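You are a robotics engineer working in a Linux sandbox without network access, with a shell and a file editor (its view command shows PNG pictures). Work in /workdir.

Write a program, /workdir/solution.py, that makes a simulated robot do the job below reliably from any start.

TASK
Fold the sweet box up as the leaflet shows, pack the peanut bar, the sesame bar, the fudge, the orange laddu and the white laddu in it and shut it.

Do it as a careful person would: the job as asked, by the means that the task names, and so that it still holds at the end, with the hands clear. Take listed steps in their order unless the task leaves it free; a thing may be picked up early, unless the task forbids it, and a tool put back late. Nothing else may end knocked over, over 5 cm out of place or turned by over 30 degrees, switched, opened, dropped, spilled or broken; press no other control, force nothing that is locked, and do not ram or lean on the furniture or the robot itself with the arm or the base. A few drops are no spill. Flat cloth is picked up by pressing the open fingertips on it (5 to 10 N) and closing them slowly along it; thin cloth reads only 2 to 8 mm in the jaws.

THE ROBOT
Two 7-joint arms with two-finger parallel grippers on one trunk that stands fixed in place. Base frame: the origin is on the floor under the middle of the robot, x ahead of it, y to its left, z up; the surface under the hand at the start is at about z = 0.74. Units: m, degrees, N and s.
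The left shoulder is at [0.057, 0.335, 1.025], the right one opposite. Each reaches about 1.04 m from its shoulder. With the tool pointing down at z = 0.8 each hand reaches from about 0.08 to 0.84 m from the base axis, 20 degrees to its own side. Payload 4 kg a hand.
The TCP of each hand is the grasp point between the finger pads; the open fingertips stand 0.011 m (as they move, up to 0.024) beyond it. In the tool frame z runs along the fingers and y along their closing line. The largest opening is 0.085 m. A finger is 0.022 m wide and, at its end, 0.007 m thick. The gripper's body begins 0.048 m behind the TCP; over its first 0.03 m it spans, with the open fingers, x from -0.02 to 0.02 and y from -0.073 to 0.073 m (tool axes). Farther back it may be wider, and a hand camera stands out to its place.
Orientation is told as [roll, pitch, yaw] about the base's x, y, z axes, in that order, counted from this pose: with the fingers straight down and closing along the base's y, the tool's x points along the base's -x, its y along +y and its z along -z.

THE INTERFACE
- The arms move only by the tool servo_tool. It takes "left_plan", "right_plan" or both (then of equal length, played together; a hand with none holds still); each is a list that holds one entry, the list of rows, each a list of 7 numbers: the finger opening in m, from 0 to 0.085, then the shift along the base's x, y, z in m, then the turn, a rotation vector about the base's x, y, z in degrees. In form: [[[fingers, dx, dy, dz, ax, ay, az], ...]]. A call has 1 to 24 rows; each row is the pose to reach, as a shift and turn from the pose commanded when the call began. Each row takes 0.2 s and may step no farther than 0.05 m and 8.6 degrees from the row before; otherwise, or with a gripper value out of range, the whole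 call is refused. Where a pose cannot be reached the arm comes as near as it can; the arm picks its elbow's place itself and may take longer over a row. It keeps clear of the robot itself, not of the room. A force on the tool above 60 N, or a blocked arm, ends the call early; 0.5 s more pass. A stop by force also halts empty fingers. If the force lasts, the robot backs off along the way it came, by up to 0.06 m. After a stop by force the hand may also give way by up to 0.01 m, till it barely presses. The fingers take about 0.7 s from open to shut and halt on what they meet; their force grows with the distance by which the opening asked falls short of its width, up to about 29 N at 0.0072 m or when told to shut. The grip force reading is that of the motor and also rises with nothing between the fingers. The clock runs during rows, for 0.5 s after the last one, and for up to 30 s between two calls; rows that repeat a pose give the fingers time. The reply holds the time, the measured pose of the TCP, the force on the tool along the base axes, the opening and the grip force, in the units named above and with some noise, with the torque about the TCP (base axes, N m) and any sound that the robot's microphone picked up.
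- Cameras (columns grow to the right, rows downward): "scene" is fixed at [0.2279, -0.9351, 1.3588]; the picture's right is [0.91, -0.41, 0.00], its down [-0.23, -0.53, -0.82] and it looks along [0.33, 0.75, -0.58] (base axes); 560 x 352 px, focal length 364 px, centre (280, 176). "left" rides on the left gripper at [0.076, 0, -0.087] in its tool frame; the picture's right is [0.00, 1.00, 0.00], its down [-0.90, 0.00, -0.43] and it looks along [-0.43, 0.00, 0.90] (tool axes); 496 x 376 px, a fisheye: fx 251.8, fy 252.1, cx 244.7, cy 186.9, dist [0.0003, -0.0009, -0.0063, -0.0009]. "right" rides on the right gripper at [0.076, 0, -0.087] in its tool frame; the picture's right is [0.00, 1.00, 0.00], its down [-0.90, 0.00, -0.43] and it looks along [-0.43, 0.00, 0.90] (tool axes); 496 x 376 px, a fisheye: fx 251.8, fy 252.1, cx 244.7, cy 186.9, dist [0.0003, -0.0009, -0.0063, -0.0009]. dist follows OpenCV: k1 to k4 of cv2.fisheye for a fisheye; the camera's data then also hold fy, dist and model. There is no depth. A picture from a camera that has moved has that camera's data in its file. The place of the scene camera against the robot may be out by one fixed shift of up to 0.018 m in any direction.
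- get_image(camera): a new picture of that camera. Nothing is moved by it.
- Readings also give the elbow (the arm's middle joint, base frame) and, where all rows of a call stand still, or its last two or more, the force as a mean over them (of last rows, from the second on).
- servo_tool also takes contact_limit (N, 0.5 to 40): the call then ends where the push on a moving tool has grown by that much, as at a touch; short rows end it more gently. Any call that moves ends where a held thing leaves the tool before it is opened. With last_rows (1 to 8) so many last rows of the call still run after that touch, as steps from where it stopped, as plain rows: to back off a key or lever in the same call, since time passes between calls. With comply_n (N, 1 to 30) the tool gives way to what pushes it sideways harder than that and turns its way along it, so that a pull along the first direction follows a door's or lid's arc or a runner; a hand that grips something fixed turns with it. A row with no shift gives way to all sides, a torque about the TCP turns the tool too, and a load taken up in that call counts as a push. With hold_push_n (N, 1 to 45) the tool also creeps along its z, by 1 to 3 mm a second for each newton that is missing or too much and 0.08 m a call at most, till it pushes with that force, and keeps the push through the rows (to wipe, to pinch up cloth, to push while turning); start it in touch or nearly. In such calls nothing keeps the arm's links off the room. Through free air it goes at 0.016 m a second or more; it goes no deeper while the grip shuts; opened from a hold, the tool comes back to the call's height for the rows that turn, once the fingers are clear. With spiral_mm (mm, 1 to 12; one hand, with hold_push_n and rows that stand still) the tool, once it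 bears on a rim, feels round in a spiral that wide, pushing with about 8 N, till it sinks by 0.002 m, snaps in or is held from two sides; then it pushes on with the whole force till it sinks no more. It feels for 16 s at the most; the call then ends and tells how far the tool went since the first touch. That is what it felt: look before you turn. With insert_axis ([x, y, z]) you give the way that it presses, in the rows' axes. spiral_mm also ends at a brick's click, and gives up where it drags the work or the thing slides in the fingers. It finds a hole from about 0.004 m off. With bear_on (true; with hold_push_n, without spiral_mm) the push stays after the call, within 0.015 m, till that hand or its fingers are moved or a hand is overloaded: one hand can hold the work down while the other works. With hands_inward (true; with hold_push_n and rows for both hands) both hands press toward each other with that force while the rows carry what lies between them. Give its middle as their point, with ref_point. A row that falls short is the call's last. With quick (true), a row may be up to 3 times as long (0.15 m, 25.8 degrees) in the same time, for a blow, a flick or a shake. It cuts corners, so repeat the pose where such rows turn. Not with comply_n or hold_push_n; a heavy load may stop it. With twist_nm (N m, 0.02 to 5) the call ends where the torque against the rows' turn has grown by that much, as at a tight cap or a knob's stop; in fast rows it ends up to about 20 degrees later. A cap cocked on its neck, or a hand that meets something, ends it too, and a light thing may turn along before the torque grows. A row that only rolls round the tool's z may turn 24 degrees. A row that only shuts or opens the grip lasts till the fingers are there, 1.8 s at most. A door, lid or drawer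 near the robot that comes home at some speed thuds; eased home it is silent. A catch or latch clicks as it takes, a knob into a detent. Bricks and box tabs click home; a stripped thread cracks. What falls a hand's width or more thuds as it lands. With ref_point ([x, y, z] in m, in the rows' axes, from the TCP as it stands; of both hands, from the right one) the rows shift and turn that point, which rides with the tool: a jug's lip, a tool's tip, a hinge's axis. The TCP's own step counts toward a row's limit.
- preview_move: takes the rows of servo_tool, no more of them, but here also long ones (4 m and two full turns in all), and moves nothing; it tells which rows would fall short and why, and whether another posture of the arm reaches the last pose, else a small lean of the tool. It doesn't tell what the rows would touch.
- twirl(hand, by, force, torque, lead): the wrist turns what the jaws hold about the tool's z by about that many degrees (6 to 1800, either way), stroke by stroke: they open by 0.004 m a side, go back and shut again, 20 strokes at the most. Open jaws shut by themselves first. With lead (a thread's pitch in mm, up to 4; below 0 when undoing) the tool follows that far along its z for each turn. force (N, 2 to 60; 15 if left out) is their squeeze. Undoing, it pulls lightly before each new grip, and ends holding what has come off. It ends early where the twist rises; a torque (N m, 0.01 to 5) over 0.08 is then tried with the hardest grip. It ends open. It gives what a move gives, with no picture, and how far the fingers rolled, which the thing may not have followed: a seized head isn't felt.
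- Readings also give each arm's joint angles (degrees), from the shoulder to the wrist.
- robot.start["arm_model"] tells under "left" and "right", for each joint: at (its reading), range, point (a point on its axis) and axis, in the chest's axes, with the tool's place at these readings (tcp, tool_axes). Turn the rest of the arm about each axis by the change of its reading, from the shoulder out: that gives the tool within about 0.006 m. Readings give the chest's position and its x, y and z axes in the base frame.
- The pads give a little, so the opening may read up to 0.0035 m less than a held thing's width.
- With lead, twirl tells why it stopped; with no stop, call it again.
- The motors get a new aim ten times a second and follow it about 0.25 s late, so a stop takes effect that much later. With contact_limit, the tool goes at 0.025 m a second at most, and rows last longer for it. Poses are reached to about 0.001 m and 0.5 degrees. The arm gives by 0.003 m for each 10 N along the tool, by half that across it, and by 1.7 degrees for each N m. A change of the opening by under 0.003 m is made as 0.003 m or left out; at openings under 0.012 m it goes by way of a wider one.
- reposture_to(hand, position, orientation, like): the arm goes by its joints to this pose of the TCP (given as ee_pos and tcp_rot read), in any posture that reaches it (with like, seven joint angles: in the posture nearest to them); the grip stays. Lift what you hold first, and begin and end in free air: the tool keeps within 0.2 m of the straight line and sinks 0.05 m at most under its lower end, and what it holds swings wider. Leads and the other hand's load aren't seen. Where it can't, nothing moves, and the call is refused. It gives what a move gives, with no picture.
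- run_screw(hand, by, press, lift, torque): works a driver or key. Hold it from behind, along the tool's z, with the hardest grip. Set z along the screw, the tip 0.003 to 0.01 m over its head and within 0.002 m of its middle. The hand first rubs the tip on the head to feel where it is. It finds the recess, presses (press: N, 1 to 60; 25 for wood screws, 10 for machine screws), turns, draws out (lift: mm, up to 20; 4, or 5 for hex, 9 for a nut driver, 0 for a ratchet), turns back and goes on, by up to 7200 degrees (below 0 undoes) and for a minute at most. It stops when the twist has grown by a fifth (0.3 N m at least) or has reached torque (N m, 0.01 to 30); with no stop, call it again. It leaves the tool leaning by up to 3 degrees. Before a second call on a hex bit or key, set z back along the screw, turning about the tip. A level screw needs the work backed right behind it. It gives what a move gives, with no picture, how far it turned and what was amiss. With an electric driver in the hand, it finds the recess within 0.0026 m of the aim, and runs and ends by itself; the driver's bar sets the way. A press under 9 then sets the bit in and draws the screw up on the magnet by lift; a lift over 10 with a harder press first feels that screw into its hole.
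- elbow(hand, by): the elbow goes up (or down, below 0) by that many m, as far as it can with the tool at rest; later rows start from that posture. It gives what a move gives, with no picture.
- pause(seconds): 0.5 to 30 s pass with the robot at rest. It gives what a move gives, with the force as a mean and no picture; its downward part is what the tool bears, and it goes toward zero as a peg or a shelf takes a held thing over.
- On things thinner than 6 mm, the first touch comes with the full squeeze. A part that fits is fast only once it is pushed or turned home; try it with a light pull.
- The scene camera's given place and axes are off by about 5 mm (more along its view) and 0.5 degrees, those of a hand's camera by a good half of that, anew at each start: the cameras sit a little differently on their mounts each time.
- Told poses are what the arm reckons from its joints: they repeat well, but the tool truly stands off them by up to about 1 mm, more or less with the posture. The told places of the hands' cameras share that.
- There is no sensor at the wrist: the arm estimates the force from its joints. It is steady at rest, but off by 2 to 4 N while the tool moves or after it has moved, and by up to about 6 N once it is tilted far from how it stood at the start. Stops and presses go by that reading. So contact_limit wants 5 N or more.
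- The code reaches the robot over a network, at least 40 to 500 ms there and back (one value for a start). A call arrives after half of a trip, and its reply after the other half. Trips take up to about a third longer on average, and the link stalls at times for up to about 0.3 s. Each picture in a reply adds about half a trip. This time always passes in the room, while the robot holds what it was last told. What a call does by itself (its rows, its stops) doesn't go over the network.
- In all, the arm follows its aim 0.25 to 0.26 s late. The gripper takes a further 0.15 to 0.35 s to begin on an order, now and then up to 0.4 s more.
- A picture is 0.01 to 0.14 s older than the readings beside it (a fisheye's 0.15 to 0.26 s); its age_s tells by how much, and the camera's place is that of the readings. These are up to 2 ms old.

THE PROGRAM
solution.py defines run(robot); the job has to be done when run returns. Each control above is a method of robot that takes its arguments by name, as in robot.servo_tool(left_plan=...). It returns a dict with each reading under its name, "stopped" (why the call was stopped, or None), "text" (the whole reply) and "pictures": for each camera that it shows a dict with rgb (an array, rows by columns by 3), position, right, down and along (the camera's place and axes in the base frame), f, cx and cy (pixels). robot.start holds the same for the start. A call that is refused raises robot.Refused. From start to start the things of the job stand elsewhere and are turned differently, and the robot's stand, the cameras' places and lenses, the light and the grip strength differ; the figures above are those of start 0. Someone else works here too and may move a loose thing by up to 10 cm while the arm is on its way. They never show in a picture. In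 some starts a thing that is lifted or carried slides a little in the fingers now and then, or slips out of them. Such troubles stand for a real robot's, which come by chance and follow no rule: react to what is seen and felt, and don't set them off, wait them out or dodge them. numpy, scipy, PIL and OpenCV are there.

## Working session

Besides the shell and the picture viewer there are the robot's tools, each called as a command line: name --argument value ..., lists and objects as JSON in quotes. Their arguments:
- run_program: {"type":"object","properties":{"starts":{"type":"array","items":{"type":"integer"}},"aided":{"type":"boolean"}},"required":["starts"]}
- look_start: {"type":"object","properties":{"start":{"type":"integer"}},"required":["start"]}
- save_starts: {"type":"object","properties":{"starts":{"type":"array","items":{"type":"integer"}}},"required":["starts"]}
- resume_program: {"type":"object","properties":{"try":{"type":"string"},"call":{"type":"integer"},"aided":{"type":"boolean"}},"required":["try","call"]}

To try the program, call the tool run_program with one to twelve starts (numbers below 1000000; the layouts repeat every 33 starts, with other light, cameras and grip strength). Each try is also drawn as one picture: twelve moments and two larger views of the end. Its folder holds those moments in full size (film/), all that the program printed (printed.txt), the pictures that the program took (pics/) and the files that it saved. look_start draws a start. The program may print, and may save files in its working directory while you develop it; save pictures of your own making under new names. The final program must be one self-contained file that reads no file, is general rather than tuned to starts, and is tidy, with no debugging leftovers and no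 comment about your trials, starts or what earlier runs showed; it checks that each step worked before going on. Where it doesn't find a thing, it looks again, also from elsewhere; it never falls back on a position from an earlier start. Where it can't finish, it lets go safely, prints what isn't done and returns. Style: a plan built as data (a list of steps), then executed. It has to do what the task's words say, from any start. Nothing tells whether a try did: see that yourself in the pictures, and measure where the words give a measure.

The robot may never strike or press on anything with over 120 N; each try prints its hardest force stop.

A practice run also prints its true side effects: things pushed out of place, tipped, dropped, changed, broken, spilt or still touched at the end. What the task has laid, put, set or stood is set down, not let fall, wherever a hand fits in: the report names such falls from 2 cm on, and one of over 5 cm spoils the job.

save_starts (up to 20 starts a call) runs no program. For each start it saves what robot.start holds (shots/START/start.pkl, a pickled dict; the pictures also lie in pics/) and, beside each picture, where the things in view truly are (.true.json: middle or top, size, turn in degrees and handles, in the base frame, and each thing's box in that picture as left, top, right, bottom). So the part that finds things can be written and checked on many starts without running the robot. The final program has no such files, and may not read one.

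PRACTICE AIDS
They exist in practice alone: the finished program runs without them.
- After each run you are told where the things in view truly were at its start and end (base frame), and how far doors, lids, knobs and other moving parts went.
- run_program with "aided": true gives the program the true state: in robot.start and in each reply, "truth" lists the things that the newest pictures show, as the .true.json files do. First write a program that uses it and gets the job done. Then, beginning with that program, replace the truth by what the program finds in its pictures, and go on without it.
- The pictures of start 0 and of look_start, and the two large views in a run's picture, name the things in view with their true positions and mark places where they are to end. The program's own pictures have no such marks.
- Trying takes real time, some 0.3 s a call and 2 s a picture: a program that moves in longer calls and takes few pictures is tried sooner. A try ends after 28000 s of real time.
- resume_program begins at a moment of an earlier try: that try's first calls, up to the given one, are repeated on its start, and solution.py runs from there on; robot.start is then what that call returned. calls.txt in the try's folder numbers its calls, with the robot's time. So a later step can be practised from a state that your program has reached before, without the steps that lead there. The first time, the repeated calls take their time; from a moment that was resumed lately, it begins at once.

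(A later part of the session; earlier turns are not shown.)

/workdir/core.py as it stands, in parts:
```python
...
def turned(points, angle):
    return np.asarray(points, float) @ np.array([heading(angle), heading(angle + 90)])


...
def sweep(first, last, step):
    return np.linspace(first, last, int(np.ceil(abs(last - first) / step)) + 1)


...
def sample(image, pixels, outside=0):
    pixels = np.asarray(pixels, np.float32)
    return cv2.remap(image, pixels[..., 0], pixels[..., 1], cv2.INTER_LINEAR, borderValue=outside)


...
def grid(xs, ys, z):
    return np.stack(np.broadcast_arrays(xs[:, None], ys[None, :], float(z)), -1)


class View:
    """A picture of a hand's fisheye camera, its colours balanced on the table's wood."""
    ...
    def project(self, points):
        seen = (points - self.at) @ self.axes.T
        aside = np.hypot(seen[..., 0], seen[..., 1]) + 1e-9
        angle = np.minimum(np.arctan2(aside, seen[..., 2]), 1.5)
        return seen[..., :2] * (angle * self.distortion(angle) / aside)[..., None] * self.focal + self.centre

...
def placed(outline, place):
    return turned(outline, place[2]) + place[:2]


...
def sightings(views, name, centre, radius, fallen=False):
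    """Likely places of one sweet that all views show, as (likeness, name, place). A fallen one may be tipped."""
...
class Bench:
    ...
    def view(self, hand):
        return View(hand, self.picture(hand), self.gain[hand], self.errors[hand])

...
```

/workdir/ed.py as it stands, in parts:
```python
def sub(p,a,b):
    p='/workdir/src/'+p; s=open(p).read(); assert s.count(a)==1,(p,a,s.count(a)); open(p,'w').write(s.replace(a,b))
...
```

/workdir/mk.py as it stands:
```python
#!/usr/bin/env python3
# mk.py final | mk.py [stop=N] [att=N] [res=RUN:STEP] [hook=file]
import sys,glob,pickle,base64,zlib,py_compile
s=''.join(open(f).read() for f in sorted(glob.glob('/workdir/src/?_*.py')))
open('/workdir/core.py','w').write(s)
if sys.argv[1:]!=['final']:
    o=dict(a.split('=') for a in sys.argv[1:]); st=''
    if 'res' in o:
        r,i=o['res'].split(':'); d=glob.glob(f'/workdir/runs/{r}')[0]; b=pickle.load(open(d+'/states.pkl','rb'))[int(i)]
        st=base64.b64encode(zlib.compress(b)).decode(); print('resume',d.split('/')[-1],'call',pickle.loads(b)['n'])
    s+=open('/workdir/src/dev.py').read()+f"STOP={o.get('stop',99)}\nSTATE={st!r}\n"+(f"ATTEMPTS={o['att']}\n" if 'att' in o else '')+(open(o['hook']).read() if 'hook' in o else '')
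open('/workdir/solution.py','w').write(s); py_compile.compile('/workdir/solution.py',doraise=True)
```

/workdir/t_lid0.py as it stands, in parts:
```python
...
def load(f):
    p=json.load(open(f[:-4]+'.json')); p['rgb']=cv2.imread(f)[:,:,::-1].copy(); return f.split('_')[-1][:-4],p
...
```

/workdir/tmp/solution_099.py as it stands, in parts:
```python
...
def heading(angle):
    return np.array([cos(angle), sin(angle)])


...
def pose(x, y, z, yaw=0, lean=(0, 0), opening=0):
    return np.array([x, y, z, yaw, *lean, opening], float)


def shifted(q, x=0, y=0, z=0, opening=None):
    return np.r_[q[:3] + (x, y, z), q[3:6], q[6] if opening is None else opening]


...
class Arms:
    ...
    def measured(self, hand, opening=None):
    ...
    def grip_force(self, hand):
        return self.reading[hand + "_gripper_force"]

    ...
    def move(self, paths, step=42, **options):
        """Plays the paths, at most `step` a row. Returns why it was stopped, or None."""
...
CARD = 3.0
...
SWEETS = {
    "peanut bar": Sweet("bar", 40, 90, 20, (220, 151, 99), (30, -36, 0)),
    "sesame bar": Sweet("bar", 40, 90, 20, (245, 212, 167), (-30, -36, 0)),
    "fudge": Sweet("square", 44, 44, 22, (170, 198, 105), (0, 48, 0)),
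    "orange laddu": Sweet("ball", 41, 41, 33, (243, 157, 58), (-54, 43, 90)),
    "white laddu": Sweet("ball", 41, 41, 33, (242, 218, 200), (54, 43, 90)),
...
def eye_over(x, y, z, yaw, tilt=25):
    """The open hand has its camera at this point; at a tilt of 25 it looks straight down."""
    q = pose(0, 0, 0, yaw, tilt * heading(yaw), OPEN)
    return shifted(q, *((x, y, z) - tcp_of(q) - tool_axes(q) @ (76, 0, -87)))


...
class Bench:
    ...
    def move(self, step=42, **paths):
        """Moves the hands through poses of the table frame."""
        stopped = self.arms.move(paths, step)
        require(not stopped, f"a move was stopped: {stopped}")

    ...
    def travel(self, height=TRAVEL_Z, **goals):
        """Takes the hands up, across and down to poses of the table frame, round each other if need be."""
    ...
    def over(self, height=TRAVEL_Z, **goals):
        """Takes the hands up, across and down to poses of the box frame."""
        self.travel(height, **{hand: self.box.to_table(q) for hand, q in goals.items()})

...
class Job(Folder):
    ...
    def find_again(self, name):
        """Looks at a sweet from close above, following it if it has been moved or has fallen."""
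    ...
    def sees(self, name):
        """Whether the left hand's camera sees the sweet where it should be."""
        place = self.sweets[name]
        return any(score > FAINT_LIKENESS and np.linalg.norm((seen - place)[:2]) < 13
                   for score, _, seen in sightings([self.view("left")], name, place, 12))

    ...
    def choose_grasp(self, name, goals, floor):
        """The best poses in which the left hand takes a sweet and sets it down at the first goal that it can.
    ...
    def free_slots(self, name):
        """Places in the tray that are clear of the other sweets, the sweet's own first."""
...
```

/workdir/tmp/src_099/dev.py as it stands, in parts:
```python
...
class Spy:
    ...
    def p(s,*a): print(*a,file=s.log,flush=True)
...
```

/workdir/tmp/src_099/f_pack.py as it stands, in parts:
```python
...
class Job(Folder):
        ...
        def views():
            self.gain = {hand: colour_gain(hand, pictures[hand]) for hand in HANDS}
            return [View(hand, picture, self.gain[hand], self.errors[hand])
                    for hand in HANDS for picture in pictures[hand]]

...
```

```bash
cd /workdir && grep -n "^SQUEEZES" -B4 -A 4 src/*.py; grep -n "    def move" -A 42 src/a_arms.py; grep -n "def sightings" -A 50 src/c_sweets.py; grep -n "def sees" -A 12 src/f_pack.py;  grep -n "def find_again" -A 36 src/f_pack.py
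```

```text
src/c_sweets.py-21-LEAST_LIKENESS, LEAST_IF_FALLEN, FAINT_LIKENESS = 0.76, 0.62, 0.42
src/c_sweets.py-22-DOUBT_IF_TIPPED, TINT_SPREAD = 0.02, 0.06
src/c_sweets.py-23-
src/c_sweets.py-24-# The jaws are asked for so much less than a sweet's width, in turn, until they bear on it. Fudge dents easily.
src/c_sweets.py:25:SQUEEZES = {"bar": (1.3, 1.3, 1.4, 1.6, 1.9, 2.3, 2.7, 3.1, 3.5, 4.0),
src/c_sweets.py-26-            "square": (1.0, 1.0, 1.1, 1.2, 1.3, 1.5, 1.8, 2.2, 2.6, 3.0, 3.5),
src/c_sweets.py-27-            "ball": (1.4, 1.6, 1.9, 2.3, 2.8, 3.3, 3.8, 4.4, 5.0)}
src/c_sweets.py-28-
src/c_sweets.py-29-Grasp = namedtuple("Grasp", "pick put goal")
237:    def move(self, paths, step=42, **options):
238-        """Plays the paths, at most `step` a row. Returns why it was stopped, or None."""
239-        rows = self.rows(paths, step)
240-        while rows:
241-            batch, before = rows[:ROWS_PER_CALL], dict(self.aim)
242-            plans = {hand + "_plan": [[self.servo_row(hand, row[hand]) for row in batch]] for hand in batch[0]}
243-            self.reading = self.robot.servo_tool(**plans, **options)
244-            self.aim.update(batch[-1])
245-            text, stopped = self.reading["text"], self.reading["stopped"]
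246-            self.clicks += sum(line.count("click") for line in text.splitlines() if "heard" in line)
247-            if not stopped and "out of reach" not in text:
248-                rows = rows[ROWS_PER_CALL:]
249-                continue
250-            for hand in HANDS if stopped else paths:
251-                self.aim[hand] = self.measured(hand, self.aim[hand][6])
252-            row = re.search(r"stopped in row (\d+)", text)
253-            if "left the tool" not in text:
254-                return str(stopped or "out of reach")
255-            # Card that gives way between the fingers counts as a lost load too: go on, and let the cameras tell.
256-            rest = rows[min(int(row[1]) if row else len(batch), len(rows) - 1):]
257-            rows = self.rows({hand: [poses.get(hand, before[hand]) for poses in rest] for hand in HANDS}, step)
258-        return None
259-
260-    def servo_row(self, hand, q):
261-        start = self.aim[hand]
262-        turn = Rotation.from_matrix(tool_axes(q) @ tool_axes(start).T).as_rotvec(degrees=True)
263-        return np.r_[np.clip(q[6], 0, OPEN) / 1000, (tcp_of(q) - tcp_of(start)) / 1000, turn].tolist()
264-
265-
163:def sightings(views, name, centre, radius, fallen=False):
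164-    """Likely places of one sweet that all views show, as (likeness, name, place). A fallen one may be tipped."""
165-    sweet = SWEETS[name]
166-    ball = sweet.shape == "ball"
167-    turns = [(yaw, *tip) for yaw in ([0] if ball else range(0, 180 if fallen else SYMMETRY[sweet.shape], 12))
168-             for tip in [(0, 0)] + TIPPED[sweet.shape] * fallen]
169-    found = []
170-    for rough, place in best_matches(views, sweet, centre, radius, 3, turns, 3):
171-        if rough > 0.35:
172-            if fallen:
173-                _, place = best_matches(views, sweet, place, 30, 3, turns)[0]
174-            for step in (12, 8, 5) * bool(place[3]):
175-                near = place[2:] + list(itertools.product((-step, 0, step), repeat=3))
176-                _, place = best_matches(views, sweet, place, 12, 2, near)[0]
177-            near = [place[2:] + (yaw, 0, 0) for yaw in ([0] if ball else sweep(-12, 12, 2))]
178-            score, place = best_matches(views, sweet, place, 14, 2 if fallen else 1, near)[0]
179-            off_colour = np.median([tint_error(view, sweet, place) for view in views]) - TINT_SPREAD
180-            found.append((score - 2 * max(off_colour, 0), name, place))
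181-    return found
182-
183-
184-def sort_out(found, least=LEAST_LIKENESS):
185-    """Shares the places out among the sweets so that their likenesses add up to the most."""
186-
187-    def apart(a, b):
188-        return np.linalg.norm((a[2] - b[2])[:2]) > 36
189-
190-    choices = {name: [] for name in SWEETS}
191-    for seen in sorted(found, key=lambda seen: -seen[0]):
192-        if seen[0] > least and all(apart(seen, better) for better in choices[seen[1]]):
193-            choices[seen[1]].append(seen)
194-    sets = (list(filter(None, picks)) for picks in itertools.product(*(own[:3] + [None] for own in choices.values())))
195-    best = max((picks for picks in sets if all(itertools.starmap(apart, itertools.combinations(picks, 2)))),
196-               key=lambda picks: sum(seen[0] for seen in picks))
197-    return {name: place for _, name, place in best}
198-
199-
259:    def sees(self, name):
260-        """Whether the left hand's camera sees the sweet where it should be."""
261-        place = self.sweets[name]
262-        return any(score > FAINT_LIKENESS and np.linalg.norm((seen - place)[:2]) < 13
263-                   for score, _, seen in sightings([self.view("left")], name, place, 12))
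264-
265-    def is_in_hand(self, name, lift):
266-        """Whether the sweet, rather than the card below, is seen so high over its place."""
267-        view, sweet = self.view("left"), SWEETS[name]
268-        inside = top_points(name, self.sweets[name]) + (0, 0, lift - sweet.height / 3)
269-        seen = tint_of(sample(view.rgb, view.project(inside)[None]))
270-        own, card = (np.linalg.norm(seen - tint_of(colour), axis=-1) for colour in (sweet.colour, CARD_COLOUR))
271-        return np.mean(own - card > TINT_SPREAD) < 0.3
248:    def find_again(self, name):
249-        """Looks at a sweet from close above, following it if it has been moved or has fallen."""
250-        self.follow_trail(name)
251-        for _ in range(4):
252-            last = self.sweets[name]
253-            if not self.look_over(last[:2], name):
254-                self.find_sweets()
255-            if np.linalg.norm((self.sweets[name] - last)[:2]) < 25:
256-                return
257-        raise Trouble(f"the {name} isn't to be seen")
258-
259-    def sees(self, name):
260-        """Whether the left hand's camera sees the sweet where it should be."""
261-        place = self.sweets[name]
262-        return any(score > FAINT_LIKENESS and np.linalg.norm((seen - place)[:2]) < 13
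263-                   for score, _, seen in sightings([self.view("left")], name, place, 12))
264-
265-    def is_in_hand(self, name, lift):
266-        """Whether the sweet, rather than the card below, is seen so high over its place."""
267-        view, sweet = self.view("left"), SWEETS[name]
268-        inside = top_points(name, self.sweets[name]) + (0, 0, lift - sweet.height / 3)
269-        seen = tint_of(sample(view.rgb, view.project(inside)[None]))
270-        own, card = (np.linalg.norm(seen - tint_of(colour), axis=-1) for colour in (sweet.colour, CARD_COLOUR))
271-        return np.mean(own - card > TINT_SPREAD) < 0.3
272-
273-    def is_over_tray(self, point, margin=0):
274-        return self.locked and np.abs(self.box.local(point[:2])).max() < WALL_Y + margin
275-
276-    def obstacles(self, name):
277-        """The top points of the box and of the other sweets."""
278-        rim = self.box.folded(RIM_PANEL, np.c_[RIM_POINT, np.full(len(RIM_POINT), CARD)])
279-        return np.concatenate([rim] + [top_points(other, place) for _, other, place in self.others(name)])
280-
281-    def nudge(self, name, depth):
282-        """Draws a sweet under the fingertips away from the tray's walls, or else toward the left shoulder."""
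283-        sweet, place, obstacles = SWEETS[name], self.sweets[name], self.obstacles(name)
284-        yaw = 180 + bearing(place[:2] - SHOULDER["left"][:2])
```

```bash
cd /workdir && python3 - <<'E'
import glob,cv2,numpy as np
F=sorted(glob.glob('/workdir/runs/099_start151/pics/*.png')); print([f.split('/')[-1] for f in F[-22:]])
S=[F[k] for k in (-20,-19,-14,-13)]
cv2.imwrite('/workdir/tmp/m.png',np.vstack([np.hstack([cv2.imread(f) for f in S[i:i+2]]) for i in (0,2)]))
E
```

```text
['344_left.png', '345_right.png', '347_left.png', '349_left.png', '366_left.png', '367_right.png', '369_left.png', '370_right.png', '372_left.png', '374_left.png', '391_left.png', '392_right.png', '394_left.png', '395_right.png', '397_left.png', '399_left.png', '415_left.png', '416_right.png', '418_left.png', '419_right.png', '421_left.png', '423_left.png']
```

View /workdir/tmp/m.png

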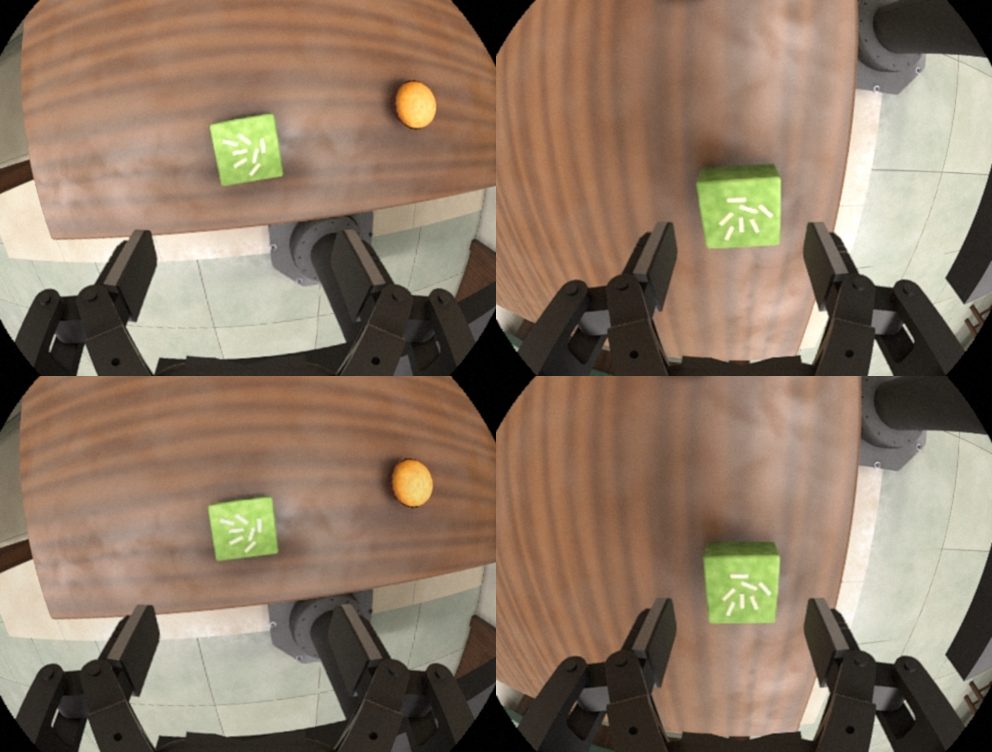

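```bash
cd /workdir; cat > tmp/hook_f.py <<'E'
def HOOK(job, spy):
    name = "fudge"; sweet = SWEETS[name]
    job.over(left=eye_over(10, 40, 200, 160, 15), right=pose(0, -277, 230, -180, opening=45))
    job.find_again(name)
    pick = job.choose_grasp(name, itertools.islice(job.free_slots(name), 9), CARD).pick
    job.travel(left=shifted(pick, z=36)); job.sees(name); job.move(12, left=[pick])
    spy.p("PICK", pick.round(1))
    def T(): return {t['name']: t for t in spy.last['truth']}[name]
    def err(q): return (T()['yaw'] - q[3] + 45) % 90 - 45
    c0 = np.array(T()['centre'][:2]) * 1000
    for ramp, n in (((-1.0, -0.3, 0.4, 1.0), 24), ((1.0,), 24)):
        for k in range(n):
            q = pick.copy(); q[3] += err(pick) + (4, -4)[k % 2]
            q[:2] += heading(q[3] + 90) * (1, 1, -1, -1)[k % 4]
            o = f"Z {len(ramp)} e{err(q):.0f}:"
            for d in ramp:
                job.move(left=[q] * 2 + [shifted(q, opening=44 - d)] * 4)
                w, g = job.arms.measured('left')[6], job.arms.grip_force('left')
                o += f" w{w:.1f} g{g:.1f} e{err(q):.0f} |"
            spy.p(o)
            if w < 43.3 or g > 9: spy.p("Z EVENT"); break
    job.move(left=[pick] * 3 + [shifted(pick, z=60)])
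E
./mk.py res=097_start130:23 stop=23 hook=tmp/hook_f.py
```

```text
resume 097_start130 call 309
```

resume_program --try "097_start130" --call 309 --aided true

```text
start 130: the program ran to its end; ended at 528 s after 13 calls; force stops 0; side effects: none; picture: runs/100_start130/film.png
truly, at the start (base frame, m): sweet box middle [0.657, -0.264, 0.741], turned 179.0 degrees; peanut bar middle [0.668, 0.03, 0.75], turned 24.0 degrees; sweet box inside top [0.657, -0.265, 0.743], turned 179.0 degrees; sesame bar middle [0.742, 0.245, 0.75], turned 71.0 degrees; fudge middle [0.563, 0.061, 0.751], turned 139.0 degrees; orange laddu middle [0.81, 0.063, 0.756], turned 83.0 degrees; white laddu middle [0.695, 0.156, 0.756], turned -118.0 degrees; sweet box right front ear middle [0.542, -0.14, 0.741], turned to -0.0 degrees (shut 90.0, open 0.0); sweet box right side middle [0.54, -0.262, 0.741], turned to 0.0 degrees (shut 90.0, open 0.0); sweet box front wall middle [0.659, -0.141, 0.741], turned to -0.0 degrees (shut 90.0, open 0.0); sweet box wall top middle [0.659, -0.113, 0.741], turned to -0.0 degrees (shut 90.0, open 0.0); sweet box inner wall middle [0.659, -0.084, 0.741], turned to 0.0 degrees (shut 90.0, open 0.0); sweet box right back ear middle [0.538, -0.384, 0.741], turned to 0.0 degrees (shut 90.0, open 0.0); sweet box back wall middle [0.655, -0.386, 0.741], turned to -0.0 degrees (shut 90.0, open 0.0); sweet box left front ear middle [0.776, -0.143, 0.741], turned to -0.0 degrees (shut 90.0, open 0.0); sweet box left side middle [0.774, -0.265, 0.741], turned to 0.0 degrees (shut 90.0, open 0.0)
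truly, at the end (base frame, m): sweet box middle [0.565, -0.104, 0.741], turned 180.0 degrees; peanut bar middle [0.592, -0.142, 0.753], turned 0.0 degrees; sweet box inside top [0.565, -0.106, 0.743], turned 180.0 degrees; sesame bar middle [0.533, -0.141, 0.753], turned -1.0 degrees; fudge middle [0.564, 0.059, 0.751], turned 140.0 degrees; orange laddu middle [0.81, 0.063, 0.756], turned 83.0 degrees; white laddu middle [0.695, 0.156, 0.756], turned -118.0 degrees; sweet box wall top middle [0.566, -0.011, 0.793], turned to 87.5 degrees (shut 90.0, open 0.0); sweet box front wall middle [0.566, -0.007, 0.767], turned to 89.4 degrees (shut 90.0, open 0.0); sweet box inner wall middle [0.566, -0.014, 0.768], turned to 91.7 degrees (shut 90.0, open 0.0); sweet box left front ear middle [0.628, -0.011, 0.767], turned to 89.6 degrees (shut 90.0, open 0.0); sweet box lid flap middle [0.563, -0.412, 0.875], turned to 43.8 degrees (shut 90.0, open 0.0); sweet box lid middle [0.563, -0.326, 0.81], turned to 0.9 degrees (shut 90.0, open 0.0); sweet box right lid wing middle [0.478, -0.318, 0.829], turned to 94.8 degrees (shut 90.0, open 0.0); sweet box left lid wing middle [0.651, -0.32, 0.83], turned to 89.3 degrees (shut 90.0, open 0.0); sweet box right side middle [0.473, -0.103, 0.767], turned to 89.1 degrees (shut 90.0, open 0.0)
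truly, parts that move: sweet box right front ear turns from 90 (shut) to 0 (open) degrees: -0 at the start, -78.9 to 133.9 on the way, 89.6 at the end; sweet box right side turns from 90 (shut) to 0 (open) degrees: 0 at the start, 0 to 161.5 on the way, 89.1 at the end; sweet box front wall turns from 90 (shut) to 0 (open) degrees: -0 at the start, -0 to 91.5 on the way, 89.4 at the end; sweet box wall top turns from 90 (shut) to 0 (open) degrees: -0 at the start, -0 to 90.2 on the way, 87.5 at the end; sweet box inner wall turns from 90 (shut) to 0 (open) degrees: 0 at the start, 0 to 118.8 on the way, 91.7 at the end; sweet box right back ear turns from 90 (shut) to 0 (open) degrees: 0 at the start, -78.9 to 172 on the way, 89.2 at the end; sweet box back wall turns from 90 (shut) to 0 (open) degrees: -0 at the start, -0.6 to 28.3 on the way, 28.3 at the end; sweet box left front ear turns from 90 (shut) to 0 (open) degrees: -0 at the start, -73 to 130.7 on the way, 89.6 at the end
```

```bash
cd /workdir && grep -E "^(Z|PICK|XX|!!| S| A)" -A0 runs/100_start130/log.txt | grep -v '^--'; tail -8 runs/100_start130/log.txt | cut -c1-200
```

```text
 S312 orange 0.85 e[-2, 2] fudge 1.01 e[0, 0] white 1.07 e[0, -1]
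 A314 0.71 [0. 1.]
PICK [563.  61.   6. 138.  -0.   0.  64.]
Z 4 e-4: w44.9 g0.6 e-2 | w44.9 g0.1 e-2 | w44.0 g0.2 e0 | w43.2 g1.6 e0 |
Z EVENT
Z 1 e-4: w44.0 g0.6 e0 |
Z 1 e4: w43.2 g1.0 e0 |
Z EVENT
Z 4 e-4: w44.9 g0.6 e-2 | w44.9 g0.1 e-2 | w44.0 g0.2 e0 | w43.2 g1.6 e0 |
Z EVENT
  320 HOOK:16 t524 L-5,165,6
Z 1 e-4: w44.0 g0.6 e0 |
  321 HOOK:16 t526 L-4,165,6
Z 1 e4: w43.2 g1.0 e0 |
Z EVENT
  322 HOOK:21 t528 L-4,166,67
```

```bash
cd /workdir && sed -i 's/w < 43.3 or g > 9/w < 42.4 or g > 9/; s/(((-1.0, -0.3, 0.4, 1.0), 24), ((1.0,), 24))/(((-1.0, 0.2, 1.0), 40), ((1.0,), 60))/' tmp/hook_f.py && ./mk.py res=097_start130:23 stop=23 hook=tmp/hook_f.py
```

```text
resume 097_start130 call 309
```

resume_program --try "097_start130" --call 309 --aided true

```text
start 130: the program ran to its end; ended at 658 s after 81 calls; force stops 0; side effects: none; picture: runs/101_start130/film.png
truly, at the start (base frame, m): sweet box middle [0.657, -0.264, 0.741], turned 179.0 degrees; peanut bar middle [0.668, 0.03, 0.75], turned 24.0 degrees; sweet box inside top [0.657, -0.265, 0.743], turned 179.0 degrees; sesame bar middle [0.742, 0.245, 0.75], turned 71.0 degrees; fudge middle [0.563, 0.061, 0.751], turned 139.0 degrees; orange laddu middle [0.81, 0.063, 0.756], turned 83.0 degrees; white laddu middle [0.695, 0.156, 0.756], turned -118.0 degrees; sweet box right front ear middle [0.542, -0.14, 0.741], turned to -0.0 degrees (shut 90.0, open 0.0); sweet box right side middle [0.54, -0.262, 0.741], turned to 0.0 degrees (shut 90.0, open 0.0); sweet box front wall middle [0.659, -0.141, 0.741], turned to -0.0 degrees (shut 90.0, open 0.0); sweet box wall top middle [0.659, -0.113, 0.741], turned to -0.0 degrees (shut 90.0, open 0.0); sweet box inner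 wall middle [0.659, -0.084, 0.741], turned to 0.0 degrees (shut 90.0, open 0.0); sweet box right back ear middle [0.538, -0.384, 0.741], turned to 0.0 degrees (shut 90.0, open 0.0); sweet box back wall middle [0.655, -0.386, 0.741], turned to -0.0 degrees (shut 90.0, open 0.0); sweet box left front ear middle [0.776, -0.143, 0.741], turned to -0.0 degrees (shut 90.0, open 0.0); sweet box left side middle [0.774, -0.265, 0.741], turned to 0.0 degrees (shut 90.0, open 0.0)
truly, at the end (base frame, m): sweet box middle [0.565, -0.104, 0.741], turned 180.0 degrees; peanut bar middle [0.592, -0.142, 0.753], turned 0.0 degrees; sweet box inside top [0.565, -0.106, 0.743], turned 180.0 degrees; sesame bar middle [0.533, -0.141, 0.753], turned -1.0 degrees; fudge middle [0.582, 0.048, 0.751], turned 147.0 degrees; orange laddu middle [0.81, 0.063, 0.756], turned 83.0 degrees; white laddu middle [0.695, 0.156, 0.756], turned -118.0 degrees; sweet box wall top middle [0.566, -0.011, 0.793], turned to 87.5 degrees (shut 90.0, open 0.0); sweet box front wall middle [0.566, -0.007, 0.767], turned to 89.4 degrees (shut 90.0, open 0.0); sweet box inner wall middle [0.566, -0.014, 0.768], turned to 91.7 degrees (shut 90.0, open 0.0); sweet box left front ear middle [0.628, -0.011, 0.767], turned to 89.6 degrees (shut 90.0, open 0.0); sweet box lid flap middle [0.563, -0.412, 0.875], turned to 43.8 degrees (shut 90.0, open 0.0); sweet box lid middle [0.563, -0.326, 0.81], turned to 0.9 degrees (shut 90.0, open 0.0); sweet box right lid wing middle [0.478, -0.318, 0.829], turned to 94.8 degrees (shut 90.0, open 0.0); sweet box right side middle [0.473, -0.103, 0.767], turned to 89.1 degrees (shut 90.0, open 0.0); sweet box left lid wing middle [0.651, -0.32, 0.83], turned to 89.3 degrees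 (shut 90.0, open 0.0)
truly, parts that move: sweet box right front ear turns from 90 (shut) to 0 (open) degrees: -0 at the start, -0 to 89.6 on the way, 89.6 at the end; sweet box right side turns from 90 (shut) to 0 (open) degrees: 0 at the start, 0 to 89.1 on the way, 89.1 at the end; sweet box front wall turns from 90 (shut) to 0 (open) degrees: -0 at the start, -0 to 89.4 on the way, 89.4 at the end; sweet box wall top turns from 90 (shut) to 0 (open) degrees: -0 at the start, -0 to 87.5 on the way, 87.5 at the end; sweet box inner wall turns from 90 (shut) to 0 (open) degrees: 0 at the start, 0 to 91.7 on the way, 91.7 at the end; sweet box right back ear turns from 90 (shut) to 0 (open) degrees: 0 at the start, 0 to 89.2 on the way, 89.2 at the end; sweet box back wall turns from 90 (shut) to 0 (open) degrees: -0 at the start, -0 to 28.3 on the way, 28.3 at the end; sweet box left front ear turns from 90 (shut) to 0 (open) degrees: -0 at the start, -0 to 89.6 on the way, 89.6 at the end
```

```bash
cd /workdir && grep -E "^(Z|XX|!!)" runs/101_start130/log.txt | sed 's/^Z //; s/ |/|/g' | cut -c1-150
```

```text
3 e-4: w44.9 g0.2 e-2| w44.0 g0.2 e0| w43.5 g0.9 e0|
3 e4: w45.2 g0.5 e3| w44.0 g0.6 e0| w43.2 g1.3 e0|
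3 e-4: w44.9 g0.0 e-1| w44.0 g0.7 e-1| w43.5 g1.2 e0|
3 e4: w44.9 g0.0 e2| w43.5 g0.2 e1| w43.2 g0.3 e0|
3 e-4: w45.2 g0.0 e-1| w44.0 g0.2 e0| w43.5 g1.0 e0|
3 e4: w44.9 g0.1 e1| w44.0 g0.1 e0| w43.2 g1.3 e0|
3 e-4: w45.6 g0.3 e-2| w44.0 g0.2 e0| w43.5 g0.8 e0|
3 e4: w45.2 g0.0 e0| w44.0 g1.3 e0| w43.5 g1.2 e0|
3 e-4: w45.2 g0.0 e-1| w43.5 g0.3 e0| w44.0 g1.0 e0|
3 e4: w45.2 g0.1 e0| w44.4 g0.0 e0| w43.2 g1.9 e0|
3 e-4: w45.6 g0.0 e-2| w44.4 g0.2 e-1| w43.2 g1.3 e0|
3 e4: w45.6 g0.0 e2| w44.4 g0.0 e1| w43.2 g0.8 e0|
3 e-4: w45.2 g0.1 e0| w43.5 g0.5 e0| w43.2 g0.6 e0|
3 e4: w45.2 g0.2 e3| w44.4 g0.4 e2| w42.3 g3.4 e0|
EVENT
1 e-4: w43.5 g0.7 e0|
1 e4: w43.5 g1.8 e2|
1 e-4: w43.2 g1.5 e0|
1 e4: w44.0 g0.5 e1|
1 e-4: w42.8 g3.7 e-1|
1 e4: w43.5 g1.7 e2|
1 e-4: w44.0 g1.8 e-3|
1 e4: w43.5 g1.4 e2|
1 e-4: w43.2 g1.4 e0|
1 e4: w43.5 g0.8 e1|
1 e-4: w42.8 g3.7 e-2|
1 e4: w43.5 g2.3 e3|
1 e-4: w43.5 g1.3 e-2|
1 e4: w43.5 g2.2 e3|
1 e-4: w43.2 g4.3 e-5|
1 e4: w44.0 g2.2 e4|
1 e-4: w44.0 g0.6 e-2|
1 e4: w43.5 g2.2 e4|
1 e-4: w43.5 g1.5 e-3|
1 e4: w43.5 g2.0 e4|
1 e-4: w43.5 g1.5 e-2|
1 e4: w43.5 g1.8 e4|
1 e-4: w43.5 g2.1 e-3|
1 e4: w43.5 g0.6 e1|
1 e-4: w43.5 g0.9 e-1|
1 e4: w43.5 g2.2 e3|
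1 e-4: w43.5 g1.9 e-3|
1 e4: w43.5 g2.0 e3|
1 e-4: w43.5 g0.9 e-1|
1 e4: w43.5 g1.5 e4|
1 e-4: w43.5 g2.1 e-5|
1 e4: w42.3 g4.0 e4|
EVENT
```

```bash
cd /workdir && cp tmp/solution_099.py solution.py; sed -n 30,162p src/c_sweets.py; grep -n "def look_over" -A 27 src/f_pack.py; ls runs/*/out.pkl | wc -l
```

```text
def rectangle(width, length):
    return np.array([(1, 1), (-1, 1), (-1, -1), (1, -1)]) * (width / 2, length / 2)


def circle(radius):
    return radius * heading(np.arange(0, 360, 15)).T


def placed(outline, place):
    return turned(outline, place[2]) + place[:2]


def footprint(name, place):
    sweet = SWEETS[name]
    outline = circle(sweet.width / 2) if sweet.shape == "ball" else rectangle(sweet.width, sweet.length)
    return placed(outline, place)


def top_points(name, place):
    """Points all over the sweet's top."""
    rim = footprint(name, place)
    rim = np.concatenate([np.linspace(a, b, int(np.linalg.norm(b - a) / 5) + 1, endpoint=False)
                          for a, b in zip(rim, np.roll(rim, -1, 0))])
    points = np.concatenate([place[:2] + (rim - place[:2]) * share for share in (1, 0.75, 0.5, 0.25)])
    return np.c_[points, np.full(len(points), SWEETS[name].height)]


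def frame_of(sweet, place):
    """The axes of a sweet that rests at this place, and the middle of its underside."""
    axes = Rotation.from_euler("ZXY", place[2:], degrees=True).as_matrix().T
    middle_z = np.abs(axes[:, 2]) @ (sweet.width, sweet.length, sweet.height) / 2
    return axes, (*place[:2], middle_z) - axes[2] * sweet.height / 2


def facets(sweet):
    """The sweet's faces, in the order in which they are painted: corners, outward direction and colour."""
    colour, (across, along, up) = np.array(sweet.colour, float), np.eye(3)

    def level(outline, z):
        return np.c_[outline, np.full(len(outline), z)]

    if sweet.shape == "ball":
        stack = [(level(circle(15 + z / 3), z), CUP) for z in sweep(0, 16, 2)]
        stack += [(level(circle(19 * cos(a)), 18 + 15 * sin(a)), colour * (3 + sin(a)) / 4) for a in sweep(0, 80, 10)]
        return [(corners, side * up, tint) for side in (1, -1) for corners, tint in stack[::side]]
    if sweet.shape == "bar":
        blocks = [(sweet.length, colour, (across, along, up)), (38, LABEL, (across, up))]
        marks = [(rectangle(sweet.width, 4) + (0, y), STRIPE) for y in (-17, 17)] + [(rectangle(33, 15), LETTERING)]
    else:
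        blocks = [(sweet.length, colour, (across, along, up))]
        marks = [(circle(14), (3 * colour + LABEL) / 4)]
    faces = []
    for length, tint, outs in blocks:
        for out, side in itertools.product(outs, (1, -1)):
            square = rectangle(1, 1) @ [np.roll(out, 1), np.roll(out, 2)] + (side * out + up) / 2
            faces.append((square * (sweet.width, length, sweet.height), side * out, tint))
    return faces + [(level(outline, sweet.height), up, tint) for outline, tint in marks]


FACETS = {sweet: facets(sweet) for sweet in SWEETS.values()}


def likeness(top_view, ground, cell, sweet, turn, eye):
    """How well each spot of a view from above matches the sweet as it looks, turned so, from `eye`."""
    half = int((np.hypot(sweet.width, sweet.length) / 2 + 10) / cell) + MARGIN_CELLS
    paint = np.full((2 * half + 1, 2 * half + 1, 4), (*ground, 0), np.uint8)
    axes, foot = frame_of(sweet, (0, 0, *turn))
    for corners, out, colour in FACETS[sweet]:
        corners, out = foot + corners @ axes, out @ axes
        if out @ (eye - corners[0]) > 0:
            seen = eye[:2] + (corners - eye)[:, :2] * (eye[2] - SWEET_LEVEL) / (eye[2] - corners[:, 2:])
            shaded = np.multiply(colour, (3 + max(out[2], 0) ** 0.5) / 4).tolist()
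            cv2.fillConvexPoly(paint, np.int32(16 * (seen[:, ::-1] / cell + half)), (*shaded, 1), shift=4)
    mask = cv2.dilate(paint[..., 3], disc(MARGIN_CELLS)).astype(np.float32)
    mask /= mask.sum()
    pattern = cv2.GaussianBlur(paint[..., :3].astype(np.float32), (0, 0), BLUR / cell)
    pattern -= np.einsum("ij,ijk->k", mask, pattern)
    power = np.einsum("ij,ijk->", mask, pattern ** 2)
    shared = sum(cv2.filter2D(top_view[..., k], -1, pattern[..., k] * mask) for k in range(3))
    variance = cv2.filter2D((top_view ** 2).sum(2), -1, mask) - (cv2.filter2D(top_view, -1, mask) ** 2).sum(2)
    return shared / np.sqrt(power * np.maximum(variance, 0.35 * power))


def from_above(view, xs, ys, cell):
    """The view laid out flat, and the colour of the ground; the fingers and plain card are given that colour."""
    pixels = view.project(grid(xs, ys, SWEET_LEVEL))
    flat, wood, card = sample(view.rgb, pixels), sample(view.wood, pixels) > 0.5, sample(view.card, pixels) > 0.5
    ground = np.median(np.vstack([flat[wood if 2.5 * wood.sum() > card.sum() else card], WOOD]), axis=0).clip(0, 255)
    if card.any():
        hue = cv2.GaussianBlur(flat[..., 1] / (flat[..., 0] + 1), (0, 0), 1 / cell)
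        plain = (card & (np.abs(hue - np.median(hue[card]) - 0.04) < 0.08)).astype(np.uint8)
        _, patches = cv2.connectedComponents(cv2.morphologyEx(plain, cv2.MORPH_OPEN, disc(round(3 / cell))))
        wide = (patches > 0) & (np.bincount(patches.ravel())[patches] * cell ** 2 > 2000)
        flat[cv2.dilate(wide.astype(np.uint8), disc(round(2 / cell))) > 0] = ground
    flat[sample(view.clear, pixels) < 0.5] = ground
    return cv2.GaussianBlur(flat, (0, 0), BLUR / cell), ground


def best_matches(views, sweet, centre, radius, cell, turns, count=1):
    """The places within `radius` of `centre` that look most like the sweet in all views, with their likeness."""
    steps = np.arange(-radius - 66, radius + 66 + cell, cell)
    xs, ys, scores = centre[0] + steps, centre[1] + steps, 0
    for view in views:
        top_view, ground = from_above(view, xs, ys, cell)
        scores += np.array([likeness(top_view, ground, cell, sweet, turn, view.at - (*centre[:2], 0))
                            - DOUBT_IF_TIPPED * any(turn[1:]) for turn in turns]) / len(views)
    inside = np.abs(steps) <= radius
    best, matches = scores.max(0) * np.outer(inside, inside), []
    for _ in range(count):
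        row, column = np.unravel_index(np.argmax(best), best.shape)
        turn = turns[np.argmax(scores[:, row, column])]
        matches.append((best[row, column], np.array([xs[row], ys[column], *turn])))
        best[np.hypot(xs[:, None] - xs[row], ys - ys[column]) < 30] = 0
    return matches


def tint_of(colours):
    """Colours without their brightness."""
    colours = np.add(colours, 1)
    return colours / colours.sum(axis=-1, keepdims=True)


def tint_error(view, sweet, place):
    """How far the colour seen at both ends of a sweet is from its own."""
    ends = [(x, side * (sweet.length / 2 - inward), 0.6 * sweet.height)
            for x in (-6, 0, 6) for side in (-1, 1) for inward in (6, 9, 12)]
    axes, foot = frame_of(sweet, place)
    colour = np.median(sample(view.rgb, view.project(foot + ends @ axes)[None])[0], axis=0)
    return np.linalg.norm(tint_of(colour) - tint_of(sweet.colour))


220:    def look_over(self, spot, name=None):
221-        """Takes in the loose sweets that lie round a spot. Returns whether the named one is among them."""
222-        views = [self.view_over(spot, 200)]
223-        found = [(sure if other in self.packed else 0.85, other, place) for sure, other, place in self.others(name)]
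224-        for _, loose, last in self.others(*self.packed):
225-            found += [(score + 0.1 * (np.linalg.norm((place - last)[:2]) < 6), loose, place)
226-                      for score, _, place in sightings(views, loose, spot, 130)]
227-        places = sort_out(found)
228-        self.sweets.update(places)
229-        return name in places
230-
231-    def follow_trail(self, name):
232-        """Looks along the way on which a sweet was lost, at each spot from three sides, until it is seen lying flat."""
233-        for _ in range(12):
234-            if not self.trail:
235-                return
236-            spot = self.trail.pop()
237-            toward = bearing(SHOULDER["left"][:2] - spot)
238-            views = [self.view_over(spot + way, 230) for way in turned([(40, 70), (-10, 0), (40, -70)], toward)]
239-            found = self.others(name) + sightings(views, name, spot, 100, fallen=True)
240-            place = sort_out(found, FAINT_LIKENESS).get(name)
241-            if place is not None and np.linalg.norm(place[:2] - spot) > 30:
242-                self.trail.append(place[:2])
243-            elif name in sort_out(found, LEAST_IF_FALLEN):
244-                self.sweets[name], self.trail = place, []
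245-                if any(place[3:] % 180):
246-                    self.lay_flat(name)
247-
133
```

```bash
cd /workdir && grep -n "^def grid" -A 5 src/*.py; grep -n "^def turned" -A 5 src/*.py;  grep -n "^def sample" -A 5 src/*.py; cat > t_yaw.py <<'E'
import pickle,glob,numpy as np
from multiprocessing import Pool
from core import *
def squared_up(view, sweet, place):
    def sharpness(turn):
        total = 0
        for side, (out, along) in enumerate([(sweet.width, sweet.length), (sweet.length, sweet.width)] * 2):
            strip = grid(out / 2 + sweep(-5, 5, 0.5), sweep(3 - along / 2, along / 2 - 3, 1), sweet.height)
            strip[..., :2] = placed(strip[..., :2], place + (0, 0, turn + 90 * side, 0, 0))
            total += np.sum(np.diff(sample(view.rgb, view.project(strip)).sum(axis=1), axis=0) ** 2)
        return total
    return place + (0, 0, max(sweep(-6, 6, 0.5), key=sharpness), 0, 0)
def one(f):
    try: O=pickle.load(open(f,'rb'))
    except Exception: return []
    out=[]
    for p in O['pics']:
        if p['hand']!='left' or not p.get('truth') or 'left' not in O['gain']: continue
        at=np.array(p['pic']['position'])*1000-(0,0,740)
        if abs(at[2]-200)>4: continue
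        v=None
        for t in p['truth']:
            n=t['name']
            if n in SWEETS and SWEETS[n].shape!='ball' and t['centre'][2]<.7522 and t.get('tilt',0)<3:
                c=np.array(t['centre'][:2])*1000
                if np.linalg.norm(c-at[:2])>130: continue
                v=v or View('left',p['pic'],O['gain']['left'],O['errors']['left'])
                S=sightings([v],n,np.r_[c+(5,-4),0,0,0],15)
                if not S or S[0][0]<.76: continue
                pl=S[0][2]; q=squared_up(v,SWEETS[n],pl); e=lambda a:(a-t['yaw']+45)%90-45
                out.append((f[5:-8],p['n'],n,np.linalg.norm(c-at[:2]),e(pl[2]),e(q[2])))
    return out
if __name__=='__main__':
    F=[f for f in sorted(glob.glob('runs/*/out.pkl')) if f[5:8]>='058']
    R=sum(Pool(2).map(one,F),[]); pickle.dump(R,open('tmp/yaw.pkl','wb'))
    for n in ('fudge','peanut bar','sesame bar'):
        for lo,hi in ((0,60),(60,130)):
            E=np.abs([r[4:] for r in R if r[2]==n and lo<=r[3]<hi])
            print(n,lo,len(E),'old',np.bincount(E[:,0].round().astype(int)),'new',np.bincount(E[:,1].round().astype(int)), np.sqrt((E**2).mean(0)).round(2))
E
time python3 t_yaw.py
```

```text
src/b_box.py:17:def grid(xs, ys, z):
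src/b_box.py-18-    return np.stack(np.broadcast_arrays(xs[:, None], ys[None, :], float(z)), -1)
src/b_box.py-19-
src/b_box.py-20-
src/b_box.py-21-class View:
src/b_box.py-22-    """A picture of a hand's fisheye camera, its colours balanced on the table's wood."""
src/a_arms.py:50:def turned(points, angle):
src/a_arms.py-51-    return np.asarray(points, float) @ np.array([heading(angle), heading(angle + 90)])
src/a_arms.py-52-
src/a_arms.py-53-
src/a_arms.py-54-def rotation(vector):
src/a_arms.py-55-    return cv2.Rodrigues(np.radians(np.asarray(vector, float)))[0]
src/b_box.py:8:def sample(image, pixels, outside=0):
src/b_box.py-9-    pixels = np.asarray(pixels, np.float32)
src/b_box.py-10-    return cv2.remap(image, pixels[..., 0], pixels[..., 1], cv2.INTER_LINEAR, borderValue=outside)
src/b_box.py-11-
src/b_box.py-12-
src/b_box.py-13-def disc(radius):
fudge 0 92 old [34 30 10  6  2  0  7  0  3] new [89  0  3] [2.55 0.49]
fudge 60 76 old [30 13 28  1  1  0  3] new [76] [1.84 0.35]
peanut bar 0 138 old [64 58 12  4] new [136   2] [1.01 0.31]
peanut bar 60 30 old [ 5 18  7] new [27  2  0  0  0  0  0  0  1] [1.24 1.53]
sesame bar 0 125 old [60 54 11] new [122   3] [0.89 0.37]
sesame bar 60 28 old [16 12] new [28] [0.65 0.34]
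real	1m6.641s
user	2m4.187s
sys	0m2.444s
```

```bash
cd /workdir && python3 - <<'E'
from ed import *
sub('src/c_sweets.py','''def sort_out(found''','''def squared_up(view, sweet, place):
    """The place of a lying sweet, turned until its sides run along the sharpest edges. A skew grip dents it."""

    def sharpness(trial):
        total = 0
        for side, (out, along) in enumerate([(sweet.width, sweet.length), (sweet.length, sweet.width)] * 2):
            strip = grid(out / 2 + sweep(-5, 5, 0.5), sweep(3 - along / 2, along / 2 - 3, 1), sweet.height)
            strip[..., :2] = placed(turned(strip[..., :2], 90 * side), trial)
            total += np.sum(np.diff(sample(view.rgb, view.project(strip)).sum(axis=1), axis=0) ** 2)
        return total

    most_turn = 440 / sweet.length
    return max((place + (0, 0, turn, 0, 0) for turn in sweep(-most_turn, most_turn, 0.5)), key=sharpness)


def sort_out(found''')
sub('src/f_pack.py','''        places = sort_out(found)
        self.sweets.update(places)
        return name in places
''','''        places = sort_out(found)
        if name in places and SWEETS[name].shape != "ball":
            places[name] = squared_up(views[0], SWEETS[name], places[name])
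        self.sweets.update(places)
        return name in places
''')
s=open('tmp/hook_f.py').read()
s=s[:s.index('    for ramp, n in')]+'''    for skew, n in ((0.5, 120), (5, 120)):
        o = f"Z {skew}:"
        for k in range(n):
            q = pick.copy(); q[3] += err(pick) + (skew, -skew)[k % 2]
            c = np.array(T()['centre'][:2]) * 1000
            q[:2] = c + heading(q[3] + 90) * (2, 2, -2, -2)[k % 4]
            job.move(left=[q] * 2 + [shifted(q, opening=43)] * 4)
            w, g = job.arms.measured('left')[6], job.arms.grip_force('left')
            o += f" {w:.1f}/{g:.0f}"
            if w < 42 or g > 7: break
        spy.p(o)
    job.move(left=[q] * 3 + [shifted(q, z=60)])
'''
open('tmp/hook_f.py','w').write(s)
E
./mk.py res=097_start130:23 stop=23 hook=tmp/hook_f.py
```

```text
resume 097_start130 call 309Traceback (most recent call last):
  File "<stdin>", line 2, in <module>
  File "/workdir/ed.py", line 2, in sub
    p='/workdir/src/'+p; s=open(p).read(); assert s.count(a)==1,(p,a,s.count(a)); open(p,'w').write(s.replace(a,b))
                           ~~~~^^^
FileNotFoundError: [Errno 2] No such file or directory: '/workdir/src/src/c_sweets.py'
```

resume_program --try "097_start130" --call 309 --aided true

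```text
start 130: the program ran to its end; ended at 644 s after 74 calls; force stops 0; side effects: none; picture: runs/102_start130/film.png
truly, at the start (base frame, m): sweet box middle [0.657, -0.264, 0.741], turned 179.0 degrees; peanut bar middle [0.668, 0.03, 0.75], turned 24.0 degrees; sweet box inside top [0.657, -0.265, 0.743], turned 179.0 degrees; sesame bar middle [0.742, 0.245, 0.75], turned 71.0 degrees; fudge middle [0.563, 0.061, 0.751], turned 139.0 degrees; orange laddu middle [0.81, 0.063, 0.756], turned 83.0 degrees; white laddu middle [0.695, 0.156, 0.756], turned -118.0 degrees; sweet box right front ear middle [0.542, -0.14, 0.741], turned to -0.0 degrees (shut 90.0, open 0.0); sweet box right side middle [0.54, -0.262, 0.741], turned to 0.0 degrees (shut 90.0, open 0.0); sweet box front wall middle [0.659, -0.141, 0.741], turned to -0.0 degrees (shut 90.0, open 0.0); sweet box wall top middle [0.659, -0.113, 0.741], turned to -0.0 degrees (shut 90.0, open 0.0); sweet box inner wall middle [0.659, -0.084, 0.741], turned to 0.0 degrees (shut 90.0, open 0.0); sweet box right back ear middle [0.538, -0.384, 0.741], turned to 0.0 degrees (shut 90.0, open 0.0); sweet box back wall middle [0.655, -0.386, 0.741], turned to -0.0 degrees (shut 90.0, open 0.0); sweet box left front ear middle [0.776, -0.143, 0.741], turned to -0.0 degrees (shut 90.0, open 0.0); sweet box left side middle [0.774, -0.265, 0.741], turned to 0.0 degrees (shut 90.0, open 0.0)
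truly, at the end (base frame, m): sweet box middle [0.565, -0.104, 0.741], turned 180.0 degrees; peanut bar middle [0.592, -0.142, 0.753], turned 0.0 degrees; sweet box inside top [0.565, -0.106, 0.743], turned 180.0 degrees; sesame bar middle [0.533, -0.141, 0.753], turned -1.0 degrees; fudge middle [0.576, 0.051, 0.751], turned 141.0 degrees; orange laddu middle [0.81, 0.063, 0.756], turned 83.0 degrees; white laddu middle [0.695, 0.156, 0.756], turned -118.0 degrees; sweet box wall top middle [0.566, -0.011, 0.793], turned to 87.5 degrees (shut 90.0, open 0.0); sweet box front wall middle [0.566, -0.007, 0.767], turned to 89.4 degrees (shut 90.0, open 0.0); sweet box inner wall middle [0.566, -0.014, 0.768], turned to 91.7 degrees (shut 90.0, open 0.0); sweet box right front ear middle [0.503, -0.01, 0.767], turned to 89.6 degrees (shut 90.0, open 0.0); sweet box left front ear middle [0.628, -0.011, 0.767], turned to 89.6 degrees (shut 90.0, open 0.0); sweet box lid flap middle [0.563, -0.412, 0.875], turned to 43.8 degrees (shut 90.0, open 0.0); sweet box lid middle [0.563, -0.326, 0.81], turned to 0.9 degrees (shut 90.0, open 0.0); sweet box right lid wing middle [0.478, -0.318, 0.829], turned to 94.8 degrees (shut 90.0, open 0.0); sweet box left lid wing middle [0.651, -0.32, 0.83], turned to 89.3 degrees (shut 90.0, open 0.0)
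truly, parts that move: sweet box right front ear turns from 90 (shut) to 0 (open) degrees: -0 at the start, -0 to 89.6 on the way, 89.6 at the end; sweet box right side turns from 90 (shut) to 0 (open) degrees: 0 at the start, 0 to 89.1 on the way, 89.1 at the end; sweet box front wall turns from 90 (shut) to 0 (open) degrees: -0 at the start, -0 to 89.4 on the way, 89.4 at the end; sweet box wall top turns from 90 (shut) to 0 (open) degrees: -0 at the start, -0 to 87.5 on the way, 87.5 at the end; sweet box inner wall turns from 90 (shut) to 0 (open) degrees: 0 at the start, 0 to 91.7 on the way, 91.7 at the end; sweet box right back ear turns from 90 (shut) to 0 (open) degrees: 0 at the start, 0 to 89.2 on the way, 89.2 at the end; sweet box back wall turns from 90 (shut) to 0 (open) degrees: -0 at the start, -0 to 28.3 on the way, 28.3 at the end; sweet box left front ear turns from 90 (shut) to 0 (open) degrees: -0 at the start, -0 to 89.6 on the way, 89.6 at the end
```

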